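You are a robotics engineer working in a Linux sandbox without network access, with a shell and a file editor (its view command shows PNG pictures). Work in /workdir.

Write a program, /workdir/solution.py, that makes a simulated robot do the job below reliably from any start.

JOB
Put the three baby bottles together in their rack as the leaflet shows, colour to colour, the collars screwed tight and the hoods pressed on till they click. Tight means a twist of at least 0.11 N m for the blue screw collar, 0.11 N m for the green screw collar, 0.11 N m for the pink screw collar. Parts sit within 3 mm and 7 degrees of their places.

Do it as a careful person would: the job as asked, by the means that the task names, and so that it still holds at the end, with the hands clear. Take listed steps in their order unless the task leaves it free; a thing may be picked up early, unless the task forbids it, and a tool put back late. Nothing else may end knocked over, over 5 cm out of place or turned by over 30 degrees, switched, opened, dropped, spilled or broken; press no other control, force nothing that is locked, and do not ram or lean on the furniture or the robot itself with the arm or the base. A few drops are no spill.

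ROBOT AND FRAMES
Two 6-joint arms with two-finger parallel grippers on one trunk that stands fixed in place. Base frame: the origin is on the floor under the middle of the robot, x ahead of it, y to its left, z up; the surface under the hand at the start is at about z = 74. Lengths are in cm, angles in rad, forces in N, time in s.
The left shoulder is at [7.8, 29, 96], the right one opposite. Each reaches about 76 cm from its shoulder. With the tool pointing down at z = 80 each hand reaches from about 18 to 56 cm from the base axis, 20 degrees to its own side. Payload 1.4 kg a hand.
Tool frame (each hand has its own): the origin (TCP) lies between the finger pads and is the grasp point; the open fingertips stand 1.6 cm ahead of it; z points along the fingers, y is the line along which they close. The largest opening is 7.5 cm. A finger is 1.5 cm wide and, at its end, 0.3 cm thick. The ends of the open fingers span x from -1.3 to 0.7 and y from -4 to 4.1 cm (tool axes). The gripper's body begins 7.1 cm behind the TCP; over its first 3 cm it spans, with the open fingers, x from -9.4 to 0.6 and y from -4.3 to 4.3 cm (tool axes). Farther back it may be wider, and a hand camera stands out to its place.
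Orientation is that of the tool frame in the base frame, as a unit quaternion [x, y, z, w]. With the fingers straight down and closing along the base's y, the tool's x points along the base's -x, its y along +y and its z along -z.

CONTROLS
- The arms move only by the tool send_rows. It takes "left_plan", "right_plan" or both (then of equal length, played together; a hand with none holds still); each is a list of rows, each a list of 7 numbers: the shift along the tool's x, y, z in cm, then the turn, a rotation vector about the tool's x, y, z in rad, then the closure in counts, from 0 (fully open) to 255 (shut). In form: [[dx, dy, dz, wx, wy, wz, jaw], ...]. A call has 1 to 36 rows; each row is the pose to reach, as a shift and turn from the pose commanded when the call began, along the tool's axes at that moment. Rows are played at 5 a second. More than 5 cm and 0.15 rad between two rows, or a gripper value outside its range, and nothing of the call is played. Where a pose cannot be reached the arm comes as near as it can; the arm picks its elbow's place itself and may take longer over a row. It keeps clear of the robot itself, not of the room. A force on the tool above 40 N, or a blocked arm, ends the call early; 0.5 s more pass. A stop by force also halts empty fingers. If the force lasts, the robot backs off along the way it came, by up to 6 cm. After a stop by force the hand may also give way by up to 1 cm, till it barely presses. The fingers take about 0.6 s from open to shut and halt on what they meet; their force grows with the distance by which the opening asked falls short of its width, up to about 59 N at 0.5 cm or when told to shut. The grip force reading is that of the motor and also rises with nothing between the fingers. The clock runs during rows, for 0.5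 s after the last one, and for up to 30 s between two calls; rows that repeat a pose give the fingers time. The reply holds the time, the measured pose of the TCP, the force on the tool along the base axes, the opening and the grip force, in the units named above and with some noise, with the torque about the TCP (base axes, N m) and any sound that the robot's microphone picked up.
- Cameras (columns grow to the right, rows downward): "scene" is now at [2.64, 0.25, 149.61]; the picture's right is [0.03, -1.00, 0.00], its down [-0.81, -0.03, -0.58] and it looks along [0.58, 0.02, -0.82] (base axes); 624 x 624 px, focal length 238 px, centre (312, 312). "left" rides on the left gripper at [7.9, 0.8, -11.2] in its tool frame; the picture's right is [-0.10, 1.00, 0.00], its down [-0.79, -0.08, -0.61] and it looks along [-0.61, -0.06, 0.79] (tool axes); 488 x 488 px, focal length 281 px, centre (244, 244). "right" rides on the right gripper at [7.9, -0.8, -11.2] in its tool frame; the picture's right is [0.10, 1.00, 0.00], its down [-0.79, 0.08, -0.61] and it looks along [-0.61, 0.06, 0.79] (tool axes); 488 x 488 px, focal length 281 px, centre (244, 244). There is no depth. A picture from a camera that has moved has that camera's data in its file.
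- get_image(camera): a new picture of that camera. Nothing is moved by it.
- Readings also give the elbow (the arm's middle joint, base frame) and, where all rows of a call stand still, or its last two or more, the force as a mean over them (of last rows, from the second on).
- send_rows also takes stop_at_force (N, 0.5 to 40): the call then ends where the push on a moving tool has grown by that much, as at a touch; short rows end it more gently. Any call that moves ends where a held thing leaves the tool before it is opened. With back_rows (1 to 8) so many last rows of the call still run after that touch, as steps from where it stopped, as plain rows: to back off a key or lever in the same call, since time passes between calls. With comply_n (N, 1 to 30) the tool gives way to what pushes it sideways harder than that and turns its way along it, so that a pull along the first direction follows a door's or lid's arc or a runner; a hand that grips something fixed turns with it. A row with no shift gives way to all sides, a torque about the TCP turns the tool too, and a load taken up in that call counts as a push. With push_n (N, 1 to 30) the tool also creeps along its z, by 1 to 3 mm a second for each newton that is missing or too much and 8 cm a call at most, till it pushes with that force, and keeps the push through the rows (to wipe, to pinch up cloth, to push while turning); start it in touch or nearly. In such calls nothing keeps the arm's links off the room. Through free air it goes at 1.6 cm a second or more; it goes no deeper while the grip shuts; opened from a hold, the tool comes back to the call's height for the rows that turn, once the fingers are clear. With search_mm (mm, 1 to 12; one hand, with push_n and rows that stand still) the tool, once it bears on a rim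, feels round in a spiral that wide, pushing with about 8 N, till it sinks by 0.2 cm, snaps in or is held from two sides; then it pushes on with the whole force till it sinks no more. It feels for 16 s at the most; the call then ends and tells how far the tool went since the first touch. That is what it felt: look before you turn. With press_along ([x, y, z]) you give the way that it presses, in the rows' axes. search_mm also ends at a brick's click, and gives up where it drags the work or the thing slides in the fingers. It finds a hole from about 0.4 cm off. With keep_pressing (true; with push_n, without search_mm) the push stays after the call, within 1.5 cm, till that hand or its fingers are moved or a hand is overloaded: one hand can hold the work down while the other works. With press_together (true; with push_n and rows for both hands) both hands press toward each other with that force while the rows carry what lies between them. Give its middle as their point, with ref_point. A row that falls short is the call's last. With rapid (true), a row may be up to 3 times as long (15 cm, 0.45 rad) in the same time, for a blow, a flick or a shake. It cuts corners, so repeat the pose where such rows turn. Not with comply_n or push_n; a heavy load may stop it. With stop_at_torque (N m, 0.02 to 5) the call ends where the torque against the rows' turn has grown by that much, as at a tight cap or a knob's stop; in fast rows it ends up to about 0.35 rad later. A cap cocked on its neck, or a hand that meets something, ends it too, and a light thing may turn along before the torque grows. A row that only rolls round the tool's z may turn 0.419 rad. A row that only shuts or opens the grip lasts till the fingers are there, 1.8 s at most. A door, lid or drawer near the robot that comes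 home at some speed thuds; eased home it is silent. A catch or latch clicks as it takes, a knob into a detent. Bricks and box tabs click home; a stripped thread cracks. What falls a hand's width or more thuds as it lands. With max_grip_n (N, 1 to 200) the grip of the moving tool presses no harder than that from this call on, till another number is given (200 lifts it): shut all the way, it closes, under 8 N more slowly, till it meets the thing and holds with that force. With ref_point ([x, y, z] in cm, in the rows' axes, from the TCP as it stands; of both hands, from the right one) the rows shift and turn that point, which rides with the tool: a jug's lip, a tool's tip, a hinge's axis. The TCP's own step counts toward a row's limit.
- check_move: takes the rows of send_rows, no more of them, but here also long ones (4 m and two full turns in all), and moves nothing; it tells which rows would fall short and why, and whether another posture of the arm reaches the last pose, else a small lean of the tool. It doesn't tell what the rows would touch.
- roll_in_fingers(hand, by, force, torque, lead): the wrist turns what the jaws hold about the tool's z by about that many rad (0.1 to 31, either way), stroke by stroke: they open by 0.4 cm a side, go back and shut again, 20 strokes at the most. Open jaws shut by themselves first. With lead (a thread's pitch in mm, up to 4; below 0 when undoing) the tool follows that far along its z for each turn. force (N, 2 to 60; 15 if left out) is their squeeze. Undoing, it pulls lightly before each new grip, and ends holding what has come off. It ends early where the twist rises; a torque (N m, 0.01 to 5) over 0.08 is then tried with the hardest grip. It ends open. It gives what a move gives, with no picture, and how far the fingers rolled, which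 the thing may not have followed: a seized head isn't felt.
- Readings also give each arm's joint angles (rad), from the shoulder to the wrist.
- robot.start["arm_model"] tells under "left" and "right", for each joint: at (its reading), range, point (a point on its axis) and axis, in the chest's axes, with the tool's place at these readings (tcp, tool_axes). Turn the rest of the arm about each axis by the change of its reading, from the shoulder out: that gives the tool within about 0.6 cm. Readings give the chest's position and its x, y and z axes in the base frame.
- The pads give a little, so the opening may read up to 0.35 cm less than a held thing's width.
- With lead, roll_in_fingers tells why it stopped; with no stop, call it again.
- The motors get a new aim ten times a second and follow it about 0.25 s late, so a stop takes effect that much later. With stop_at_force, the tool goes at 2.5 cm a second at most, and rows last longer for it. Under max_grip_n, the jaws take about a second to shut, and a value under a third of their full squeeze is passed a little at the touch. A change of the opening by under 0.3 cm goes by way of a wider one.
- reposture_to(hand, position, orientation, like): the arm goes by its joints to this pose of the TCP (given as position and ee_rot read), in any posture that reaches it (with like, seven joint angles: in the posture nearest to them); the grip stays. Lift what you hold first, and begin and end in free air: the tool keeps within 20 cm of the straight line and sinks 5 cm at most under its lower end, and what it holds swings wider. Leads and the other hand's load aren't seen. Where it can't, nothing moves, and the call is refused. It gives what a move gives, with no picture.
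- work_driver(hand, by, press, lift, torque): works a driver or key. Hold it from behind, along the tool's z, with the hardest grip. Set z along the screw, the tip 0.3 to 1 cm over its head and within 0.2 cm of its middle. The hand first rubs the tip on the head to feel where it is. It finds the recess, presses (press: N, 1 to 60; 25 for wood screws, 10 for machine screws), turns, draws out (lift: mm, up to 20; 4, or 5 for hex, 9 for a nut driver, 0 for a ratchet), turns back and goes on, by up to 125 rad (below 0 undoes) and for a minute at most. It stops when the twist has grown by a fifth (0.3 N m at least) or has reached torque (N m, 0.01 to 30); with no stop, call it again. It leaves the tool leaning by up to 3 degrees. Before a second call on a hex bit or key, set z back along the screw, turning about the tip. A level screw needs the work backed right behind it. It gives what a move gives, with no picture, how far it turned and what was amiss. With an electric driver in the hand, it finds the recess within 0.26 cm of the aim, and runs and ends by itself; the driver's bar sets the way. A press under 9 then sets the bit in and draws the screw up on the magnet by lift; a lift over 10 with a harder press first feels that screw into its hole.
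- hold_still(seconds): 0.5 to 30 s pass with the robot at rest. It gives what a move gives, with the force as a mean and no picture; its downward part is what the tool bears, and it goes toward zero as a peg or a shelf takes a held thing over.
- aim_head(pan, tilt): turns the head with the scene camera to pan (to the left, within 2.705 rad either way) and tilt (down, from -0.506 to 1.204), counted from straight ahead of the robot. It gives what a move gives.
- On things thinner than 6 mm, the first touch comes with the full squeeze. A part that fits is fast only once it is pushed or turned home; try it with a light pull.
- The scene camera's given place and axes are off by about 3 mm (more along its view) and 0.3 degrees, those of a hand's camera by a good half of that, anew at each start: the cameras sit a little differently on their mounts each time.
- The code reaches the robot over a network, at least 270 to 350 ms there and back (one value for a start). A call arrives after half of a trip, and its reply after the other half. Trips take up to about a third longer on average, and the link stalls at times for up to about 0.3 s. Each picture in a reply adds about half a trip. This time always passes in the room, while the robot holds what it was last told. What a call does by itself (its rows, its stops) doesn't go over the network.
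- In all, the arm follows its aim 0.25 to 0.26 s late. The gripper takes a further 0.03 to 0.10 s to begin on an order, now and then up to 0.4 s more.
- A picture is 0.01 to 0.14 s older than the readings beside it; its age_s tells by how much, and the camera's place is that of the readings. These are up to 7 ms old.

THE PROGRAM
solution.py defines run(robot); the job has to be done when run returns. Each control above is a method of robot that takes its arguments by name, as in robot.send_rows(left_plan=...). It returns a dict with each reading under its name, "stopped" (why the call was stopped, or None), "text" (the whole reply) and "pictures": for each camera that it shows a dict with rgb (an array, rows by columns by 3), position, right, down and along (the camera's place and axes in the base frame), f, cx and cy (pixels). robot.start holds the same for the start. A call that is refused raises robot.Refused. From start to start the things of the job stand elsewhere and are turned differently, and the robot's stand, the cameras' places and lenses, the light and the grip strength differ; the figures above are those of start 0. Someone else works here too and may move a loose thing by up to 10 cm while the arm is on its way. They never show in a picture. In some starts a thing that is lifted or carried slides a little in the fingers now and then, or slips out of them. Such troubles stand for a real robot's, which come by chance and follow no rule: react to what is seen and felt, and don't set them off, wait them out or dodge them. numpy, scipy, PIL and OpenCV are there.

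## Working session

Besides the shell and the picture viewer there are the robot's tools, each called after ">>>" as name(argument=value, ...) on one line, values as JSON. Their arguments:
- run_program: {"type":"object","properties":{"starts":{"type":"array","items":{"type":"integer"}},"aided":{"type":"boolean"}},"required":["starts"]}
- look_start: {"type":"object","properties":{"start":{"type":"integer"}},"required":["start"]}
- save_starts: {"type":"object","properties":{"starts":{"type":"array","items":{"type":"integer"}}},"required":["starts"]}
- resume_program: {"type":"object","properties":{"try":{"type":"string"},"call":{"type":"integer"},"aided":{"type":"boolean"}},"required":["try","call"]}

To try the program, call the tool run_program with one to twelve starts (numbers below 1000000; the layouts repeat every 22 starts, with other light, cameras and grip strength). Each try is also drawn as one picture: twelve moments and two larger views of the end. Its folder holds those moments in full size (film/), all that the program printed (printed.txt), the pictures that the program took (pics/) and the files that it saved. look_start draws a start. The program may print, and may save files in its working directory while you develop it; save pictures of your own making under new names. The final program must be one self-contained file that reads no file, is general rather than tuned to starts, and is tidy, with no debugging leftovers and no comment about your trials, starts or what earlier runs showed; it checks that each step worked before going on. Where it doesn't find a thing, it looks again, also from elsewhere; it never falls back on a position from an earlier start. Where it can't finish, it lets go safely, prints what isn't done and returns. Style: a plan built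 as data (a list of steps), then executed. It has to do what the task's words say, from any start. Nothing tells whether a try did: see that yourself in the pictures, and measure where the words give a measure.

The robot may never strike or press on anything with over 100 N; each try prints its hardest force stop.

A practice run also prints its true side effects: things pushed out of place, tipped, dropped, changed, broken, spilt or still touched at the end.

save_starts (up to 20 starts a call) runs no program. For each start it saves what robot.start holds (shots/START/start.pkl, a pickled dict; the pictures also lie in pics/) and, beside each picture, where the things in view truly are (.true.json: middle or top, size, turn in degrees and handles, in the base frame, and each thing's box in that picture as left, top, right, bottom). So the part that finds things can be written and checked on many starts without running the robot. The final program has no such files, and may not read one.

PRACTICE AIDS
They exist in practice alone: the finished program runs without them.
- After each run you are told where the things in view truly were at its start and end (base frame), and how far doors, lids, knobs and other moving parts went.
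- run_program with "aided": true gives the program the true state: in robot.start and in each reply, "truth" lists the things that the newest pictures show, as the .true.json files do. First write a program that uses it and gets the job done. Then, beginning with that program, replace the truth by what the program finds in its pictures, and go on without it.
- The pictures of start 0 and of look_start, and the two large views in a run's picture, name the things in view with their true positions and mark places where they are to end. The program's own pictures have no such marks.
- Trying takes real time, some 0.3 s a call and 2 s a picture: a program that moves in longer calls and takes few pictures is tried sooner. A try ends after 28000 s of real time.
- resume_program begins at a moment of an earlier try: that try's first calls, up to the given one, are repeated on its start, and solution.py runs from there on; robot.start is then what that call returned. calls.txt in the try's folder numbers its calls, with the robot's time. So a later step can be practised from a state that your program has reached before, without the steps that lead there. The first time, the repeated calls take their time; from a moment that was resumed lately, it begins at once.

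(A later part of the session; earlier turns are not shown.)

```bash
cd /workdir && cat src/45_find.py src/50_arm.py
```

```text
# ---------------------------------------------------------------------------
# Finding the furniture and the loose parts in pictures.
# ---------------------------------------------------------------------------

RING_PITCH, POST_PITCH = 9.3, 9.5

# The ways in which a part can rest: the tilt of its axis (degrees) and how unlikely that is.
STANCES = {
    "bottle": [(0, 0), (90, 0.02), (180, 0.05)],
    "tube": [(78.5, 0), (180, 0.05)],
    "insert": [(0, 0), (180, 0.01), (85, 0.04)],
    "teat": [(0, 0), (106, 0.04)],
    "collar": [(0, 0), (180, 0.04), (90, 0.04)],
    "hood": [(0, 0), (180, 0.07), (90, 0.06)],
}


def find_flat(view, thing, span, turn_span=0.1):
    """Slide and turn a piece of furniture, within these spans, to where the picture shows it best."""
    for blur, step, turn in ((2.5, 1.0, 0.07), (1.3, 0.4, 0.025), (0.7, 0.15, 0.008)):
        points, tangents, tints = view.outline(thing, spacing=3)
        normals = view.normals(apply(thing.local, points), tangents @ axes(thing.local).T)[1]
        steps, turns = (size * np.arange(-round(limit / size), round(limit / size) + 1) for size, limit in ((step, span), (turn, turn_span)))
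        poses = displaced(thing.local, grid(steps, steps, [0], [0], [0], turns))
        scores = np.concatenate([view.agreement(view.project(apply(part, points)), normals, tints, blur).mean(1)
                                 for part in np.array_split(poses, 1 + len(poses) // 400)])
        thing.local, span, turn_span = poses[scores.argmax()], 2 * step, turn
    return scores.max()


def floor_under(points, furniture):
    """The height of the table, or of the board or plate on it, under each point."""
    floor = np.full(points.shape[:-1], TABLE)
    for thing in furniture:
        inside = (abs(apply(inv(thing.local), points)[..., :2]) < thing.shape.half[:2]).all(-1)
        floor[inside] = TABLE + thing.shape.height
    return floor


def rested(shape, poses, furniture):
    """The poses, raised or lowered till the shape just touches the floor."""
    points = apply(poses, np.vstack([shape.rims, shape.skin]))
    return shift(0, 0, (floor_under(points, furniture) - points[..., 2]).max(-1)) @ poses


def stance_poses(kind):
    """Every resting attitude of a part, with its ball at the origin, and how unlikely each is."""
    rows = np.array([(heading, rad(tilt), odds) for tilt, odds in STANCES[kind]
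                     for heading in np.linspace(0, 2 * np.pi, 24 if 0 < tilt < 180 else 1, endpoint=False)])
    return rot(2, rows[:, 0]) @ rot(1, rows[:, 1]) @ shift(0, 0, -SHAPES[kind].ball[0]), rows[:, 2]


class Finder:
    """Looks for loose parts in a few pictures; known things hide what lies behind them."""

    def __init__(self, views, furniture, known, spots):
        self.views, self.furniture, self.known = views, furniture, list(known)
        self.spots = spots + UP * (floor_under(spots, furniture) - spots[:, 2])[:, None]
        self.random = np.random.default_rng(0)

    def blobs(self, thing, height):
        """How much a ball of the thing's tint seems to float at this height over each spot."""
        centres, tints = self.spots + height * UP, thing.pieces[0].tints
        tint = tints[BAND if thing.shape.band else BODY].astype("f4")
        turns = np.linspace(0, 2 * np.pi, 12, endpoint=False)
        normals = np.stack([np.cos(turns), np.sin(turns)], 1)
        total, weights = np.zeros(len(centres)), np.full(len(centres), 2.0)
        for view in self.views:
            shown = np.flatnonzero(view.shows(centres))
            if len(shown):
                scale, pixels = view.scale(centres[shown]), view.project(centres[shown])[:, None]
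                rim = thing.shape.ball[1] * scale[:, None, None] * normals
                like = likeness(norm(view.blurred(2.5)[1] - tint), tint).astype("f4")
                filled = sum(share * view.sample(like, pixels + part * rim) for part, share in ((0.45, 0.35), (0.8, 0.35), (1.4, -0.7)))
                rimmed = view.agreement(pixels + rim, normals, tints[BODY], view.blur_for(centres[shown].mean(0), 0.2 * thing.shape.ball[1]))
                total[shown] += np.minimum(scale, 8) * (filled + rimmed).mean(1)
                weights[shown] += np.minimum(scale, 8)
        return total / weights

    def witnesses(self, point):
        """The pictures that show a point best."""
        around = point + grid([-2, 2], [-2, 2], [0])
        worth = [(view.shows(around) & ~view.hidden(around, self.known)).mean() ** 2 * min(view.scale(point), 10) for view in self.views]
        return [self.views[k] for k in np.argsort(worth)[::-1][:3] if worth[k] > 0.2 * max(worth)]

    def scores(self, thing, poses, views, length, slide=0):
        """The mean agreement of the thing's edges at each of some poses close to its own."""
        total, count = np.zeros(len(poses)), 12.0
        for view in views:
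            points, tangents, tints = view.outline(thing, self.known, 3.0 if length < 0.3 else 4.5)
            if len(points):
                normals = view.normals(apply(thing.local, points), tangents @ axes(thing.local).T)[1]
                slides = grid(*[np.arange(-slide, slide + 1)] * 2) * 0.08 * view.scale(thing.middle())
                pixels = view.project(apply(poses, points)) + slides[:, None, None]
                weights = np.where(tints.any(1), 1, 0.5)
                total += (view.agreement(pixels, normals, tints, view.blur_for(thing.middle(), length)) @ weights).max(0)
                count += weights.sum()
        return total / count

    def polish(self, thing, views):
        """Shift and tilt a thing on the floor till it fits best; it prefers to lie low."""
        centre = shift(0, 0, thing.shape.ball[0])
        for size, length in ((1, 0.35), (0.6, 0.35), (0.5, 0.18), (0.25, 0.18)):
            moves = self.random.normal(size=(90, 6)) * size * [0.4, 0.4, 0, 0.12, 0.12, 0.1] * np.minimum(np.arange(90), 1)[:, None]
            moves[::2, 3:5] = 0
            poses = rested(thing.shape, displaced(thing.local @ centre, moves) @ inv(centre), self.furniture)
            thing.local = poses[(self.scores(thing, poses, views, length) - 0.12 * pos(poses @ centre)[:, 2]).argmax()]
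        return self.score(thing, views)

    def score(self, thing, views):
        return self.scores(thing, thing.local[None], views, 0.15, slide=3)[0]

    def taken(self, points, radius):
        """Whether a ball of this radius at each point would sit in a known thing."""
        taken = np.zeros(points.shape[:-1], bool)
        for thing in self.known:
            for piece in thing.pieces:
                if isinstance(piece.shape, Lathe):
                    height, size = piece.shape.ball or (2.0, piece.shape.radius)
                    taken |= norm(points - pos(thing.pose() @ piece.offset @ shift(0, 0, height))) < 0.7 * (size + radius)
        return taken

    def best_at(self, kind, colour, centres):
        """The best fit of a part whose ball is about over the centre given for each of its stances, with its score."""
        views, trials = self.witnesses(centres.mean(0) + 2 * UP), []
        for attitude, odds, centre in zip(*stance_poses(kind), centres):
            thing = Thing(kind, rested(SHAPES[kind], shift(centre) @ attitude, self.furniture), colour)
            poses = shift(grid(*[np.arange(-2, 3) * 0.2 * thing.shape.ball[1]] * 2, [0])) @ thing.local
            scores = self.scores(thing, poses, views, 0.35)
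            thing.local = poses[scores.argmax()]
            trials.append((scores.max() - odds, odds, thing))
        trials = sorted(trials, key=lambda trial: -trial[0])[:4]
        return max(((self.polish(thing, views) - odds, thing) for score, odds, thing in trials if score >= trials[0][0] - 0.08),
                   key=lambda trial: trial[0])

    def band_fits(self, thing):
        """Whether the thing's band, if it has one, shows the thing's own colour."""
        if not thing.shape.band:
            return True
        points, tint = apply(thing.local, Lathe.circles([(thing.shape.radius + 0.02, np.mean(thing.shape.band))], 0.4)), np.zeros(2)
        for view in self.witnesses(thing.middle()):
            tint += (view.shows(points) & ~view.hidden(points, self.known + [thing])) @ view.sample(view.tones, view.project(points))[:, 1:]
        return thing.colour == max(COLOURS, key=lambda colour: unit(np.array(TINTS[colour])) @ tint)

    def find(self, kind, colour, count=1, least=0.36):
        """Up to count parts of one sort."""
        probe, trials = Thing(kind, np.eye(4), colour), []
        heights = np.round(-apply(stance_poses(kind)[0], probe.shape.rims)[..., 2].min(1) * 2) / 2
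        maps = {height: self.blobs(probe, height) * ~self.taken(self.spots + height * UP, probe.shape.ball[1]) for height in set(heights)}
        best = np.max(list(maps.values()), 0)
        for _ in range(6 + 4 * count):
            if best.max() < 0.05 or sum(score > 0.58 for score, _ in trials) >= count:
                break
            near = np.flatnonzero(norm((self.spots - self.spots[best.argmax()])[:, :2]) < 2.5)
            best[near] = 0
            score, thing = self.best_at(kind, colour, self.spots[[near[maps[height][near].argmax()] for height in heights]])
            ball = thing.point(thing.shape.ball[0])
            rivals = [trial for trial in trials if norm(trial[1].point(thing.shape.ball[0]) - ball) < 1.5 * thing.shape.ball[1]
                      or norm(trial[1].middle() - thing.middle()) < 2]
            if score > max([least] + [rival for rival, _ in rivals]) and not self.taken(ball, thing.shape.ball[1]) and self.band_fits(thing):
                trials = [trial for trial in trials if trial not in rivals] + [(score, thing)]
        trials.sort(key=lambda trial: -trial[0])
        self.known += [thing for _, thing in trials[:count]]
        return [thing for _, thing in trials[:count]]
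# ---------------------------------------------------------------------------
# An arm: where its tool truly is, and how to move it in spite of its friction.
# ---------------------------------------------------------------------------

ERROR_SPREAD = np.r_[rad([0.7, 4, 5, 5, 1.0, 3.5]), [0.2] * 15, [0.15] * 3, [rad(0.5)] * 3]
STIFFNESS = np.array([72, 72, 72, 17.5, 9, 9.0])
OPEN = 7.5
SUBSETS = grid(*[(0, 1)] * 6)


class Arm:
    def __init__(self, robot, name, side):
        self.robot, self.name, self.side = robot, name, side
        self.base = np.array([6.0, 30.0 * side, 96.0])
        self.error = np.zeros(len(ERROR_SPREAD))
        self.mount = Mount()
        self.held, self.gripped, self.doubt = None, 0.0, 0.0
        self.jaw, self.adrift, self.clicked = 0, False, False
        self.read(robot.start)
        self.seen_at = self.q
        self.command = self.q
        self.heading, self.extra_lead = np.zeros(6), np.zeros((2, 6))
        self.spheres = np.vstack([HAND_SPHERES, [8.4, 0.8 * side, -11.9, 1.75]])
        self.extremes = np.vstack([grid([0.7, -0.8], [-0.38, 0.38], [1.6], [0]), grid([-9], [-3.6, 3.6], [-6.4], [1.1]), self.spheres[-1]])

    def read(self, reply):
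        angles = np.delete(reply[self.name + "_joint angles"], 2)
        q = (angles - [0, 0, 0, 0, np.pi / 2, 0]) * [-self.side, 1, 1, 1, -self.side, -self.side]
        J = jacobian(self.base, q)[:3]
        self.q = q + J.T @ np.linalg.solve(J @ J.T + 400 * np.eye(3), reply[self.name + "_position"] - pos(forward(self.base, q)))
        self.width = reply[self.name + "_grip_width"]
        self.force = np.array(reply[self.name + "_wrist_force"])
        self.torque = np.array(reply[self.name + "_wrist_torque"])
        self.clicked |= "snap" in reply["text"] or "click" in reply["text"]

    # The tool's true pose follows from offsets of the joints, a smooth field and a local rest.

    def error_prior(self):
        """The offsets of the joints mostly turn the tool: in the usual posture they shift it little."""
        cov = np.diag(ERROR_SPREAD ** 2)
        link = np.pad(jacobian(self.base, np.array([0, 0.3, 1.75, 1.05, 0, 0]))[:3], ((0, 0), (0, len(cov) - 6)))
        return cov - cov @ link.T @ np.linalg.solve(link @ cov @ link.T + 0.4 ** 2 * np.eye(3), link @ cov)

    def field(self, q):
        M = np.zeros(q.shape[:-1] + (6, len(ERROR_SPREAD) - 6))
        terms = [1 + 0 * q[..., 0], q[..., 0] + 0.3 * self.side, 2 * (q[..., 1:4].sum(-1) - 2.6), q[..., 4], q[..., 2] - 1.4]
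        M[..., :3, :-6] = np.concatenate([axes(rot(2, q[..., 0])) * term[..., None, None] for term in terms], -1)
        M[..., -6:] = np.eye(6)
        return M

    def error_map(self, q):
        return np.concatenate([jacobian(self.base, q + self.error[:6]), self.field(q)], -1)

    def nudge(self, d):
        self.error = self.error + d

    def age(self, estimate):
        """The local rest holds only near the posture where it was seen."""
        moved = difference(forward(self.base, self.seen_at), forward(self.base, self.q))
        keep = np.ones(len(self.error))
        keep[-6:] = np.exp(-(0.3 + norm(moved[:3]) + 20 * norm(moved[3:])) / 25)
        self.error = self.error * keep
        estimate.loosen(self, ERROR_SPREAD * np.sqrt(1 - keep ** 2), keep)
        self.seen_at = self.q

    def tool(self, q=None):
        q = self.q if q is None else q
        return displaced(forward(self.base, q + self.error[:6]), self.field(q) @ self.error[6:])

    def solve(self, T):
        """The joint readings at which the tool truly is at T, and their margin."""
        q, margin = backward(self.base, T)
        for _ in range(2):
            q, margin = backward(self.base, displaced(T, -self.field(q) @ self.error[6:]))
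            q = q - self.error[:6]
        return q, np.minimum(margin, slack(q))

    def links(self, q):
        """Spheres along the upper arm, the forearm and the wrist."""
        joints = skeleton(self.base, q + self.error[:6])
        spots = [(0, 0.6, 4.5), (0, 0.8, 4.5), (0, 1, 6.5), (1, 0.2, 6.5), (1, 0.4, 5.5), (1, 0.6, 5), (1, 0.8, 4.5), (1, 1, 5), (2, 0.6, 4.5), (2, 1, 4)]
        return np.stack([joints[..., k, :] * (1 - t) + joints[..., k + 1, :] * t for k, t, _ in spots], -2), np.array([r for *_, r in spots])

    def send(self, commands, jaws=None, **options):
        """Play commanded joint angles."""
        jaws = [self.jaw] * len(commands) if jaws is None else jaws
        rows, last = [], self.command
        for q, jaw in zip(np.clip(commands, JOINT_LOW + [0, 0, 0.3, 0, 0, 0], JOINT_HIGH), jaws):
            step = difference(forward(self.base, last), forward(self.base, q))
            pieces = int(max(norm(step[:3]) / 4.6, norm(step[3:]) / 0.14)) + 1
            rows += [(last + (q - last) * k / pieces, jaw) for k in range(1, pieces + 1)]
            last = q
        for start in range(0, len(rows), 36):
            joints, jaws = zip(*rows[start:start + 36])
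            steps = inv(forward(self.base, self.command)) @ forward(self.base, np.array(joints))
            plan = np.c_[pos(steps), turn_vector(axes(steps)), jaws].tolist()
            reply = self.robot.send_rows(**{self.name + "_plan": plan}, **options)
            self.read(reply)
            self.command, self.jaw = joints[-1], jaws[-1]
            if reply["stopped"] or "short by" in reply["text"]:
                self.command, self.heading, self.adrift = self.q, np.zeros(6), True
                raise Trouble(f"the {self.name} arm was stopped: {reply['stopped'] or 'out of reach'}")

    def anchor(self):
        """After a stop the robot's command is known only roughly: set it anew."""
        if self.adrift:
            pose, self.command, self.adrift = forward(self.base, self.q), self.q, False
            self.read(self.robot.reposture_to(hand=self.name, position=pos(pose).tolist(), orientation=Rotation.from_matrix(axes(pose)).as_quat().tolist()))

    def lead(self, q, heading):
        """How far ahead of each joint its command has to be for it to slide that way (0: to stay put)."""
        reach = norm(skeleton(0, q)[:, :2])
        friction = np.array([5.6, max(14, 0.68 * reach[2]), 17, 12.5 + 0.8 * abs(reach[3] - reach[2]), 11 + 6 * abs(q[4]), 13.3])
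        sag = np.array([0, -2.5, -4, 0.5, 0, 0])
        back, ahead = self.extra_lead
        return (sag + heading * friction) / 1000 + (back * (1 - heading) + ahead * (1 + heading)) / 2

    def load(self, q, force):
        """How far beyond q the command has to lie for the TCP to push with this force."""
        return np.asarray(force) @ jacobian(self.base, q + self.error[:6])[..., :3, :] / 100 / STIFFNESS

    def follow(self, path, load=0.0, jaws=None, rest=1, free=True):
        """Move so that the readings follow path, and learn what lead the joints turned out to need."""
        before, last, commands = self.q, self.q, []
        if abs(path[-1] - before).max() > 0.25:
            self.extra_lead *= 0.6
        driven = np.zeros(6, bool)
        for q in path:
            moving = abs(q - last) > 0.0004
            self.heading, last, driven = np.where(moving, np.sign(q - last), self.heading), np.where(moving, q, last), driven | moving
            commands.append(q + self.lead(q, self.heading * np.where(driven, 1, 0.4)))
        commands = list(np.array(commands) + load)
        self.send(commands + commands[-1:] * rest, None if jaws is None else list(jaws) + list(jaws[-1:]) * rest)
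        if free:
            gain = 0.8 if abs(path[-1] - before).max() < 0.25 else 0.3
            self.extra_lead[(self.heading > 0).astype(int), np.arange(6)] += gain * driven * np.clip(path[-1] - self.q, -0.015, 0.015)
            self.extra_lead = np.clip(self.extra_lead, -0.025, 0.025)

    def joint_path(self, waypoints):
        """Rows through joint waypoints, easing in and out."""
        waypoints = np.vstack([self.q, waypoints])
        dense = np.vstack([np.linspace(a, b, 12, endpoint=False) for a, b in zip(waypoints[:-1], waypoints[1:])] + [waypoints[-1:]])
        poses = forward(self.base, dense)
        steps = difference(poses[:-1], poses[1:])
        length = np.r_[0, np.cumsum(np.maximum(norm(steps[:, :3]) / 4.2, norm(steps[:, 3:]) / 0.125) + 1e-6)]
        pace = np.ones(int(length[-1]) + 2)
        pace[[0, -1]] = 0.5
        marks = np.cumsum(pace) / pace.sum() * length[-1]
        return np.stack([np.interp(marks, length, column) for column in dense.T], 1)

    def straight(self, goal, step=1.0):
        """Joint readings along the straight way from the tool's pose to goal, slowing down at the end."""
        start = self.tool()
        d = difference(start, goal)
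        pace = np.r_[np.ones(int(max(norm(d[:3]) / step, norm(d[3:]) / 0.1)) + 1), 0.55, 0.2]
        path, margin = self.solve(displaced(start, d * (np.cumsum(pace) / pace.sum())[:, None]))
        if margin.min() < 0:
            raise Trouble("the way is out of reach")
        return path

    def withdraw(self, way):
        """Shift the tool by way, or by as much of that as is within reach."""
        path, margin = self.solve(shift(np.linspace(0, 1, 3 + int(norm(way) / 1.2))[1:, None] * way) @ self.tool())
        path = path[np.cumprod(margin > 0.02) > 0]
        if len(path):
            self.follow(path)

    def settle(self, goal, tolerance=0.08, height=0.15, tries=4, point=(0, 0, 0), free=True):
        """Creep up on goal with as few joints, and as few reversals, as will bring a point of the tool there."""
        weights = 1 / np.array([tolerance, tolerance, height, rad(2), rad(2), rad(5)])
        for _ in range(tries):
            here = self.tool() @ shift(point)
            miss = weights * difference(here, goal @ shift(point))
            if norm(miss) < 1:
                break
            J = weights[:, None] * difference(here, self.tool(self.q + 1e-4 * np.eye(6)) @ shift(point)).T / 1e-4
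            parts = J * SUBSETS[:, None]
            moves = np.linalg.solve(np.swapaxes(parts, 1, 2) @ parts + 300 * np.eye(6), (miss @ parts)[..., None])[..., 0]
            scatter = np.array([1, 1.6, 1.6, 1.6, 1.5, 1.5]) / 1000 * SUBSETS * np.where(moves * self.heading > 0, 1, 1.7)
            cost = norm(miss - moves @ J.T) ** 2 + scatter ** 2 @ (J ** 2).sum(0)
            cost[slack(self.q + moves) < 0.02] = np.inf
            if not SUBSETS[cost.argmin()].any():
                break
            self.follow(self.q + moves[cost.argmin()] * np.array([[0.5], [0.85], [1]]), rest=0, free=free)
        return difference(self.tool() @ shift(point), goal @ shift(point))

    def jaw_for(self, width):
        return float(np.clip(255 * (1 - (width - 0.05) / OPEN), 0, 255))

    def close(self, force):
        """Shut the fingers on whatever lies between them."""
        self.send([self.command] * 2, [255] * 2, max_grip_n=force)

    def open(self, width):
        """Open the fingers where the hand stands; the robot then takes the measured pose for its command."""
        self.send([self.q])
        self.command = self.q
        self.heading = np.zeros(6)
        self.send([self.command] * 2, [self.jaw_for(width)] * 2)
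```

```bash
cd /workdir && cat src/60_world.py
```

```text
# ---------------------------------------------------------------------------
# The world: the things, the room round them and ways that keep clear of both.
# ---------------------------------------------------------------------------

PLATFORM = Thing("platform", shift(3.5, 0, 60), pieces=[Piece(Slab(25, 88, 30))])
ON_TABLE = np.array([1, 1, 0.02, 0.003, 0.003, 0.02])
FAR = 4.0


class World:
    def __init__(self, robot):
        self.robot = robot
        self.estimate = Estimate()
        self.arms = [Arm(robot, "left", 1), Arm(robot, "right", -1)]
        self.head = Mount()
        self.things, self.furniture, self.room, self.walls = [], [], [PLATFORM], []
        self.random = np.random.default_rng(0)
        self.estimate.reset(self.head, np.r_[0.3, 0.3, 0.4, rad([0.3] * 3)])
        for arm in self.arms:
            self.estimate.reset(arm, arm.error_prior())
            self.estimate.reset(arm.mount, np.r_[[0.15] * 3, rad([0.17] * 3)])

    def add(self, thing, spread):
        self.things.append(thing)
        self.estimate.reset(thing, thing.scatter(spread))
        return thing

    def loosen(self, thing, spread):
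        self.estimate.loosen(thing, thing.scatter(spread))

    def furnish(self, view):
        """Find the rack, the two boards and the leaflet, and fence off the side wall; whether the rack was seen."""
        rings = [Piece(RING, (0, (1 - k) * RING_PITCH, 0), colour) for k, colour in enumerate(COLOURS)]
        rack = Thing("rack", shift(48, 0, TABLE), pieces=[Piece(PLATE)] + rings)
        if find_flat(view, rack, 26) < 0.2:
            return False
        self.rack = self.add(rack, 0.3 * ON_TABLE)
        self.furniture = [rack]
        for side in (1, -1):
            posts = [Piece(POST, (k * POST_PITCH, 0, 0)) for k in (-1, 0, 1) if side > 0]
            board = Thing("board", rack.local @ shift(0, 30 * side, 0), pieces=[Piece(BOARD, body="board")] + posts)
            if find_flat(view, board, 10) > 0.2:
                self.furniture.append(self.add(board, 0.3 * ON_TABLE))
        fit = Fit(view, self.things, self.estimate)
        fit.refine((2, 2))
        fit.commit()
        self.walls = [(np.array([0, -1.0, 0]), -rack.local[1, 3] - 63)]
        self.leaflet = Thing("leaflet", rack.local @ shift(19.5, 0, 0.2) @ rot(1, rad(-61)) @ shift(15, 0, 0), pieces=[Piece(LEAFLET)])
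        find_flat(view, self.leaflet, 18, 0.35)
        self.room.append(self.leaflet)
        return True

    def spots(self, step, margin=0):
        """Points all over the table round the furniture, but for those behind the leaflet."""
        spots = apply(self.rack.local, grid(np.arange(-24 - 2 * margin, 35 + margin, step), np.arange(-62 - 4 * margin, 62 + 3 * margin, step), [0]))
        behind = apply(inv(self.leaflet.local), spots)
        return spots[(behind[:, 0] < -LEAFLET.half[0] - 0.5) | (abs(behind[:, 1]) > LEAFLET.half[1] + 1)]

    def other(self, arm):
        return self.arms[arm is self.arms[0]]

    def view(self, arm=None):
        name = arm.name if arm else "scene"
        picture = self.robot.get_image(camera=name)["pictures"][name]
        if arm:
            arm.age(self.estimate)
        return View(picture, arm.mount if arm else self.head, arm)

    def align(self, view, loose):
        """Fit a hand's picture; things whose places are vague are searched for on their own."""
        fit = Fit(view, self.things, self.estimate)
        vague = [thing for thing in fit.things if thing in loose or (thing.kind in SHAPES and len(fit.outlines[thing][0]) > 12 and
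                 np.trace(self.estimate.of(thing)[:3, :3]) * view.scale(thing.middle()) ** 2 > 16)]
        fit.find_hand()
        fit.refine((4, 3), leave_out=vague)
        for thing in vague:
            fit.find_thing(thing)
        fit.refine((3, 3))
        fit.trace()
        fit.refine((2, 2), least=0.3)
        return fit

    def look(self, arm, loose=()):
        """Take a picture and correct the estimate by it. After a poor match the hand is searched for more widely."""
        view = self.view(arm)
        fit = self.align(view, loose)
        if fit.quality() < 0.55:
            found, cov = fit.total, self.estimate.cov.copy()
            fit.nudge(-found)
            self.estimate.loosen(arm, 0.5 * arm.error_prior() + np.diag(np.r_[np.zeros(21), [0.4] * 3, [0.02] * 3] ** 2))
            wider = self.align(view, loose)
            if wider.quality() > fit.quality() + 0.12:
                fit = wider
            else:
                wider.nudge(-wider.total)
                self.estimate.cov = cov
                fit.nudge(found)
        fit.commit()
        return fit

    def clearances(self, arm, q, width, held=None, ignore=()):
        """Gaps (cm) at the postures q: a column for the floor and one for each obstacle near; held are points in the tool's frame."""
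        fingers = finger_points(FINGER_POINTS, width)
        hand = np.vstack([fingers, arm.spheres[:, :3]] + ([] if held is None else [held]))
        centres, sizes = arm.links(q)
        points = np.concatenate([apply(arm.tool(q), hand), centres], 1)
        radii = np.r_[np.zeros(len(fingers)), arm.spheres[:, 3], np.zeros(len(hand) - len(fingers) - len(arm.spheres)), sizes]
        gaps = [(points[..., 2] - TABLE - radii).min(1)]
        gaps += [(points @ normal - offset - radii).min(1) for normal, offset in self.walls]
        low, high = points.min((0, 1)), points.max((0, 1))
        for thing in self.things + self.room:
            if thing.holder or thing in ignore:
                continue
            gap = np.full(len(q), FAR)
            for piece in thing.pieces:
                shape, pose = piece.shape, thing.pose() @ piece.offset
                middle = apply(pose, shape.middle[None])[0]
                box = (abs(axes(pose)) @ shape.half if isinstance(shape, Slab) else shape.reach) + FAR
                if (middle + box + 6.5 > low).all() and (middle - box - 6.5 < high).all():
                    which, point = np.nonzero(abs(points[..., 2] - middle[2]) - radii < np.max(box * UP))
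                    near = (abs(points[which, point] - middle) - radii[point, None] < box).all(1)
                    which, point = which[near], point[near]
                    column = gaps[0] if thing in self.furniture and piece is thing.pieces[0] else gap
                    np.minimum.at(column, which, shape.distance(apply(inv(pose), points[which, point])) - radii[point])
            if gap.min() < FAR:
                gaps.append(gap)
        return np.minimum(np.stack(gaps, 1), FAR)

    def apart(self, arm, q):
        """The gap between an arm at the postures q and the other arm."""
        def bulk(arm, q):
            centres, sizes = arm.links(q)
            hand = apply(forward(arm.base, q), np.array([[0, 0, -1], [-4.4, 0, -7], [-4.4, 0, -14], [7, 0, -12]]))
            return np.concatenate([centres, hand], -2), np.r_[sizes, 5, 7, 4, 3.5]

        (mine, r), (theirs, s) = bulk(arm, q), bulk(self.other(arm), self.other(arm).q)
        return (norm(mine[:, :, None] - theirs) - r[:, None] - s).min((1, 2))

    def route(self, arm, goal, width):
        """Joint waypoints to goal that keep the arm and what it holds clear of everything."""
        held = apply(arm.held.local, arm.held.shape.skin) if arm.held else None
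        ends = self.clearances(arm, np.array([arm.q, goal]), width, held).min(1)

        def shortfall(way):
            way = np.vstack([arm.q, way])
            counts = [int(abs((b - a) * [60, 50, 45, 25, 20, 12]).sum() / 2.5) + 2 for a, b in zip(way[:-1], way[1:])]
            q = np.vstack([np.linspace(a, b, n) for a, b, n in zip(way[:-1], way[1:], counts)])
            tcp = pos(forward(arm.base, q))
            needed = np.minimum(2.5, np.minimum(ends[0] + 0.2 * norm(tcp - tcp[0]), ends[1] + 0.2 * norm(tcp - tcp[-1])) - 0.25)
            gaps = np.minimum(self.clearances(arm, q, width, held).min(1), self.apart(arm, q) - 1)
            return max((needed - gaps).max(), 0)

        def raised(q, height):
            lifted, margin = arm.solve(shift(0, 0, height) @ arm.tool(q))
            return lifted if margin > 0.05 else q - height / 55 * np.array([0, 1, 0, 0, 0, 0])

        ways = [[goal]]
        for a, b in sorted(grid([0, 4, 8, 13, 19], [0, 4, 8, 13, 19]).tolist(), key=sum)[1:]:
            ways.append([raised(arm.q, a)] * (a > 0) + [raised(goal, b)] * (b > 0) + [goal])
        for _ in range(40):
            a, b = raised(arm.q, self.random.uniform(3, 15)), raised(goal, self.random.uniform(3, 15))
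            via = (a + b) / 2 + self.random.normal(size=6) * [0.15, 0.3, 0.3, 0.3, 0.3, 0.5] - [0, 0.25, 0, 0, 0, 0]
            ways.append([a, np.clip(via, JOINT_LOW + [0, 0.1, 0.6, 0.1, 0.1, 0.1], JOINT_HIGH - 0.1), b, goal])
        tried = []
        for way in ways:
            tried.append(shortfall(way))
            if tried[-1] == 0:
                return way
        if min(tried) > 0.7:
            raise Trouble("no free way was found")
        return ways[int(np.argmin(tried))]

    def travel(self, arm, goal, width=None):
        """Go to a posture (or a pose of the tool) by a free way, the fingers opening to width meanwhile."""
        if goal.ndim == 2:
            goal, margin = arm.solve(goal)
            if margin < 0:
                raise Trouble("the place is out of reach")
        arm.anchor()
        path = arm.joint_path(self.route(arm, goal, max(arm.width, width or 0)))
        jaws = None if width is None else [arm.jaw] * (len(path) // 3) + [arm.jaw_for(width)] * (len(path) - len(path) // 3)
        arm.follow(path, jaws=jaws)

    def park(self, arm):
        posture = np.array([0.1 * arm.side, -0.45, 1.55, 1.35, 0, 0])
        if abs(arm.q - posture).max() > 0.1:
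            self.travel(arm, posture)

    def peer(self, arm, target, far, lean, turn):
        """Look at a point from about this distance, lean and side (degrees); None if no free posture does."""
        choices = grid(np.arange(-20, 71, 5), np.arange(-60, 61, 15), far * np.array([0.85, 1, 1.15]))
        out, camera = target - arm.base, np.array([7.9, 0.8 * arm.side, -11.2])
        tools = (shift(target) @ rot(2, np.arctan2(out[1], out[0]) + rad(choices[:, 1])) @ rot(1, np.pi - rad(choices[:, 0]))
                 @ shift(-camera - choices[:, 2:] * unit(np.array([-0.3, -0.03 * arm.side, 0.95]))))
        q, margin = arm.solve(tools)
        order = np.argsort(abs(choices - [lean, turn, far]) @ [1, 0.7, 115 / far])
        for k in order[(margin[order] > 0.1) & (tools[order, 2, 3] > TABLE + 10)]:
            if self.clearances(arm, q[k:k + 1], OPEN).min() > 3.5 and self.apart(arm, q[k:k + 1])[0] > 3:
                self.travel(arm, q[k], OPEN)
                return self.look(arm)

    def attach(self, arm, thing, spread):
        thing.local, thing.holder, arm.held, arm.gripped = inv(arm.tool()) @ thing.local, arm, thing, arm.width
        self.estimate.reset(thing, thing.scatter(spread))

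    def detach(self, arm, pose, spread):
        thing = arm.held
        thing.local, thing.holder, arm.held = pose, None, None
        self.estimate.reset(thing, thing.scatter(spread))
```

```bash
cd /workdir && cat src/70_planner.py
```

```text
# ---------------------------------------------------------------------------
# Choosing how to take a part to its seat: at once, or by way of free spots where it is gripped anew.
# ---------------------------------------------------------------------------

# Where a part may be pinched: a height on its axis, how far ahead of the TCP that point lies, the width there and a cost.
PINCHES = {
    "bottle": [(6.4, 0.3, 5.1, 0), (9.3, 0.7, 4.2, 0.6), (2.5, 0.3, 5.08, 1.5)],
    "tube": [(7.8, 0.5, 4.02, 0), (7.8, 1.0, 4.02, 0.6), (4.2, 0.9, 0.82, 1.5), (4.2, 1.3, 0.82, 2.5), (2.4, 1.2, 0.82, 3)],
    "insert": [(1.75, 1.05, 2.22, 0), (1.9, 1.3, 2.22, 1.5), (1.1, 1.05, 2.22, 0.3), (-0.05, 1.05, 1.8, 1.5)],
    "teat": [(1.7, 0.8, 3.14, 0), (2.2, 1.2, 3.14, 1.5), (4.1, 1.2, 1.15, 3)],
    "collar": [(1.45, 0.7, 5.06, 0), (0.8, 0.7, 5.06, 0.5), (2.0, 1.3, 5.06, 2), (2.6, 1.6, 4.28, 4), (2.6, 2.3, 4.28, 6)],
    "hood": [(2.4, 0.4, 4.93, 0), (3.3, 1.3, 4.85, 2), (3.3, 1.9, 4.8, 4), (3.1, 2.4, 4.7, 6)],
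}
LEANS = rad(np.sort(np.r_[np.arange(-174, 181, 6), 57, 63]))
SPINS = rad(np.arange(0, 360, 7.5))
PAD = np.array([p for p in grid(np.linspace(-5.5, 0.7, 63), [0], np.linspace(-3.5, 1.6, 35)) if p[0] > 0.92 * p[2] - 2.28])

# Where the hand halts and looks on the way to a seat (back from it, above it), and from how high a part may be let fall into it.
STATIONS = {
    "bottle": [(0, 4.8), (0, 2.4)],
    "tube": [(6, 10.5), (0, 9.6), (0, 4.0)],
    "insert": [(0, 3.4), (0, 1.25)],
    "teat": [(0, 4.3), (0, 2.2)],
    "collar": [(0, 7.5), (0, 2.6)],
    "hood": [(0, 6.4), (0, 1.4)],
}
FALLS = {"bottle": 0, "tube": 2.4, "insert": 0.3, "teat": 0.3, "collar": 0, "hood": 0}
RELAY_COST, TOUCHING, SPARE, LIFT = 3.0, 0.12, 1.2, 4.0

Leg = namedtuple("Leg", "arm grip width doubt target rest fall final")


def crowding(gaps):
    return np.where(gaps < TOUCHING, np.inf, 3 * np.maximum(1.2 - gaps, 0) ** 2)


def opening(width):
    return np.minimum(OPEN, width + SPARE)


def pinch_pose(height, ahead, lean):
    return shift(0, 0, height) @ rot(1, np.pi - lean) @ shift(0, 0, -ahead)


def approach(tools, points):
    """The shifts by which each tool pose is drawn back, between its own z and straight up, till it is clear of the points."""
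    x, z = tools[..., :3, 0], tools[..., :3, 2]
    way = unit(x * x[..., 2:] + z * (z[..., 2:] - 1))
    return way * (3.5 + (way @ points.T).max(-1) - (way * pos(tools)).sum(-1))[..., None]


def over_seat(tools, back, height):
    return shift(height * UP - back * unit(tools[..., :3, 2] * [1, 1, 0])) @ tools


def effort(arm, tools):
    """Postures for a stack of rows of tool poses, and what each column of them costs, obstacles aside."""
    q, margin = arm.solve(tools)
    margin, tilt = margin.min(0), np.arccos(-tools[0, :, 2, 2].clip(-1, 1))
    cost = 60 * np.maximum(0.25 - margin, 0) ** 2 + 0.5 * tilt ** 2 + 0.1 * (q[0, :, 4:] ** 2).sum(1) + 4 * tools[0, :, 2, 1] ** 2
    return q, np.where(margin > 0.04, cost, np.inf)


def hindrance(world, arm, q, width, ignore):
    """What the obstacles add to the cost of each column of postures."""
    gaps = world.clearances(arm, q.reshape(-1, 6), width, ignore=ignore).reshape(q.shape[:2] + (-1,)).min(0)
    return crowding(gaps[:, 1:]).sum(1) + np.where(gaps[:, 0] < TOUCHING, np.inf, 0)


class Holds:
    """The ways to pinch a part, each the tool's pose on it but for a spin about its axis; a held part's own comes last."""

    def __init__(self, thing):
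        shape, count = thing.shape, len(LEANS)
        height, ahead, self.widths, self.costs = np.repeat(PINCHES[thing.kind], count, 0).T
        self.poses = pinch_pose(height, ahead, np.resize(LEANS, len(height)))
        misfit = abs(2 * shape.breadth(apply(self.poses, PAD)).max(1) - self.widths)
        body = (shape.distance(apply(self.poses, HAND_SPHERES[:, :3])) - HAND_SPHERES[:, 3]).min(1)
        self.costs = np.where((misfit < 0.16) & (body > 0.6), self.costs, np.inf)
        if thing.holder:
            thing.local = thing.local @ rot(2, -np.arctan2(thing.local[1, 0], thing.local[1, 1]))
            self.own = len(self.poses) + abs(LEANS).argmin()
            self.poses = np.vstack([self.poses, shift(shape.middle) @ rot(1, LEANS) @ shift(-shape.middle) @ inv(thing.local)])
            self.widths = np.r_[self.widths, np.full(count, thing.holder.width + 0.1)]
            self.costs = np.r_[self.costs, np.where(LEANS == 0, thing.holder.doubt, np.inf)]
        # A squat part may be set down somewhat tilted; the tool then stands as for a neighbouring lean.
        index = np.arange(len(self.poses))[:, None]
        steps = np.arange(-3, 4) if shape.height < 6 else np.arange(-1, 2)
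        self.tilted = index - index % count + (index + steps) % count
        self.tilt_costs = 0.2 * steps ** 2


class Site:
    """A pose that a part has or might be given, and what each hold costs there: first a bound, then in full."""

    def __init__(self, planner, pose, toll=np.inf, falls=None):
        self.planner, self.pose, self.toll, self.falls = planner, pose, toll, falls
        self.points = apply(pose, planner.thing.shape.rims[::3])
        holds, world = planner.holds, planner.world
        tools = pose @ rot(2, SPINS) @ holds.poses[:, None]
        self.bounds = np.full((2,) + tools.shape[:2], np.inf)
        useful = np.isfinite(holds.costs[holds.tilted]).any(1) if falls is None else np.isfinite(holds.costs + falls)
        hold, spin = np.nonzero(useful[:, None] & (tools[..., 2, 2] < 0.25) & (abs(tools[..., 2, 1]) < 0.8))
        for k, arm in enumerate(world.arms):
            poses = self.stages(tools[hold, spin], hold)[[0, -1]]
            spread = np.outer(opening(holds.widths[hold]) / 2, np.sign(arm.extremes[:, 1]) * (arm.extremes[:, 2] > 0))
            tips = apply(poses[0], arm.extremes[:, :3] + spread[..., None] * [0, 1, 0])
            gap = (tips[..., 2] - arm.extremes[:, 3] - floor_under(tips, world.furniture)).min(1)
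            able = (gap > TOUCHING) & (backward(arm.base, poses[0])[1] > -0.2)
            if able.any():
                self.bounds[k, hold[able], spin[able]] = effort(arm, poses[:, able])[1] + crowding(gap[able] + 0.3)
        if falls is not None:
            self.bounds += (holds.costs + falls)[:, None]
        self.costs, self.spins = self.bounds.min(2), {}
        self.price_putting()

    def stages(self, tools, hold):
        """The tool's poses on the way in and out, the lowest first."""
        if self.falls is None:
            back = approach(tools, self.points)
            return shift(np.array([0 * back, 0.2 * back, 0.5 * back, LIFT * UP + 0 * back, back])) @ tools
        heights = [(0, self.falls[hold, None]), (0, 1.5 + self.falls[hold, None])] + STATIONS[self.planner.thing.kind][::-1]
        return np.array([over_seat(tools, back, height) for back, height in heights])

    def price_putting(self):
        holds = self.planner.holds
        self.put_costs = self.toll + (self.costs if self.falls is not None else (self.costs[:, holds.tilted] + holds.tilt_costs).min(2))

    def examine(self, k, hold):
        """The full cost of one hold by one arm."""
        if (k, hold) not in self.spins:
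            planner, spins = self.planner, np.flatnonzero(np.isfinite(self.bounds[k, hold]))
            arm, ignore = planner.world.arms[k], [planner.thing] + planner.stack * (self.falls is not None)
            q = arm.solve(self.stages(self.pose @ rot(2, SPINS[spins]) @ planner.holds.poses[hold], np.full(len(spins), hold)))[0]
            costs = self.bounds[k, hold, spins] + hindrance(planner.world, arm, q, opening(planner.holds.widths[hold]), ignore)
            self.costs[k, hold], self.spins[k, hold] = costs.min(), SPINS[spins[costs.argmin()]]
            self.price_putting()
        return self.costs[k, hold]


class Planner:
    """Finds the cheapest chain of grips that takes a thing to its seat on a stack."""

    def __init__(self, world, thing, seat, stack):
        self.world, self.thing, self.stack, self.holds = world, thing, stack, Holds(thing)
        if not thing.holder:
            thing.local = along(pos(thing.local), thing.local[:3, 2])
        self.sites = [Site(self, seat, 0, self.falls(seat)), Site(self, thing.pose())]
        if thing.holder:
            start, own = self.sites[1], (world.arms.index(thing.holder), self.holds.own)
            start.costs[:] = np.inf
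            start.costs[own] = start.spins[own] = 0

    def falls(self, seat):
        """From how high each hold has to let the thing fall, so that the hand stays off the stack."""
        limit, holds = FALLS[self.thing.kind], self.holds
        heights = np.linspace(limit, 0, 1 + int(limit / 0.1))
        fingers = apply(holds.poses @ shift(0, holds.widths / 2, 0), FINGER_POINTS)
        hand = np.concatenate([fingers, apply(holds.poses, self.world.arms[0].spheres[:, :3])], 1)
        radii = np.r_[np.zeros(len(FINGER_POINTS)), self.world.arms[0].spheres[:, 3] + 0.4]
        falls, clear = np.full(len(hand), np.inf), np.ones(len(hand), bool)
        for height in heights:
            for other in self.stack:
                clear &= (other.distance(apply(shift(0, 0, height) @ seat, hand)) - radii).min(1) > TOUCHING
            falls[clear] = height
        return falls

    def add_relays(self):
        """For each way in which the thing could be laid down, add a few level spots with room round them."""
        world, thing, shape = self.world, self.thing, self.thing.shape
        spots = world.spots(1.5, margin=-4)
        others = cKDTree(np.vstack([apply(other.pose() @ piece.offset, piece.shape.rims)[:, :2] for other in world.things
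                                    if other is not thing for piece in other.pieces if isinstance(piece.shape, Lathe)]))
        wishes = np.vstack([pos(world.rack.local) + grid([-12], [0, 13, -13, 30, -30], [0]), pos(world.rack.local) + grid([4], [30, -30], [0]),
                            thing.middle()])
        stands = thing.pose()[2, 2] > 0.8 and thing.kind != "tube" and not thing.holder
        for tilt, odds in STANCES[thing.kind]:
            if tilt == 180 or (tilt and stands):
                continue
            for heading in rad(np.arange(0, 360 if tilt else 1, 30)):
                attitude = rot(2, heading) @ rot(1, rad(tilt)) @ shift(-shape.middle)
                foot = spots[:, None] + apply(attitude, shape.rims[::1 + len(shape.rims) // 30]) * [1.15, 1.15, 0]
                level = np.flatnonzero(np.ptp(floor_under(foot, world.furniture), axis=1) == 0)
                room = np.minimum(others.query(foot[level, :, :2])[0], world.leaflet.distance(foot[level])).min(1)
                worth = np.where(room > 1.5, np.minimum(room, 7), -np.inf) - 0.3 * norm(spots[level] - wishes[:, None])
                for best in set(worth.argmax(1)) if np.isfinite(worth).any() else ():
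                    self.sites.append(Site(self, rested(shape, shift(spots[level[best]]) @ attitude, world.furniture), RELAY_COST + 50 * odds))

    def shortest(self):
        """The chain that is cheapest by what is known so far, as (site, arm, hold, next site) for each leg."""
        take, put = np.array([site.costs for site in self.sites]) + self.holds.costs, np.array([site.put_costs for site in self.sites])
        onward, rounds = np.r_[0, np.full(len(take) - 1, np.inf)], []
        for _ in range(4 if len(take) > 2 else 1):
            after = put + onward[:, None, None]
            rounds.append((take + after.min(0), after))
            onward = np.r_[0, rounds[-1][0][1:].min((1, 2))]
        site, chain = 1, []
        for total, after in rounds[::-1]:
            if site:
                k, hold = np.unravel_index(total[site].argmin(), total[site].shape)
                chain.append((self.sites[site], k, hold, self.sites[site := after[:, k, hold].argmin()]))
        return onward[1], chain

    def price(self, site, k, hold, goal):
        """The full cost of a leg, and the leg as it would be carried out."""
        holds, final = self.holds, goal.falls is not None
        tilt = len(holds.tilt_costs) // 2 if final else (goal.costs[k, holds.tilted[hold]] + holds.tilt_costs).argmin()
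        last = holds.tilted[hold, tilt]
        cost = site.examine(k, hold) + holds.costs[hold] + goal.toll + goal.examine(k, last) + holds.tilt_costs[tilt]
        target = rot(2, goal.spins[k, last]) @ holds.poses[last] @ inv(holds.poses[hold])
        return cost, Leg(self.world.arms[k], rot(2, site.spins[k, hold]) @ holds.poses[hold], holds.widths[hold], holds.costs[hold],
                         target if final else rested(self.thing.shape, goal.pose @ target, self.world.furniture), goal.pose,
                         goal.falls[hold] if final else 0.05, final)

    def cheapest(self):
        """The cost and the legs of a chain that is as good as the best."""
        best = np.inf, []
        while True:
            bound, chain = self.shortest()
            if bound >= best[0] * 0.93 - 0.2:
                return best
            costs, legs = zip(*[self.price(*link) for link in chain])
            if sum(costs) < best[0]:
                best = sum(costs), legs

    def first_leg(self):
        cost, legs = self.cheapest()
        if cost > 7:
            self.add_relays()
            cost, legs = self.cheapest()
        if not legs:
            raise Trouble(f"no grip takes the {self.thing} to its seat")
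        return legs[0]

    def aside(self):
        """A leg that sets the held thing down on a free spot."""
        self.add_relays()
        start, own = self.sites[1], (self.world.arms.index(self.thing.holder), self.holds.own)
        goals = sorted((site for site in self.sites[2:] if np.isfinite(site.put_costs[own])), key=lambda site: site.put_costs[own])
        cost, leg = min((self.price(start, *own, goal) for goal in goals[:20]), key=lambda priced: priced[0], default=(np.inf, None))
        if np.isinf(cost):
            raise Trouble(f"there is no place to set the {self.thing} down")
        return leg
```

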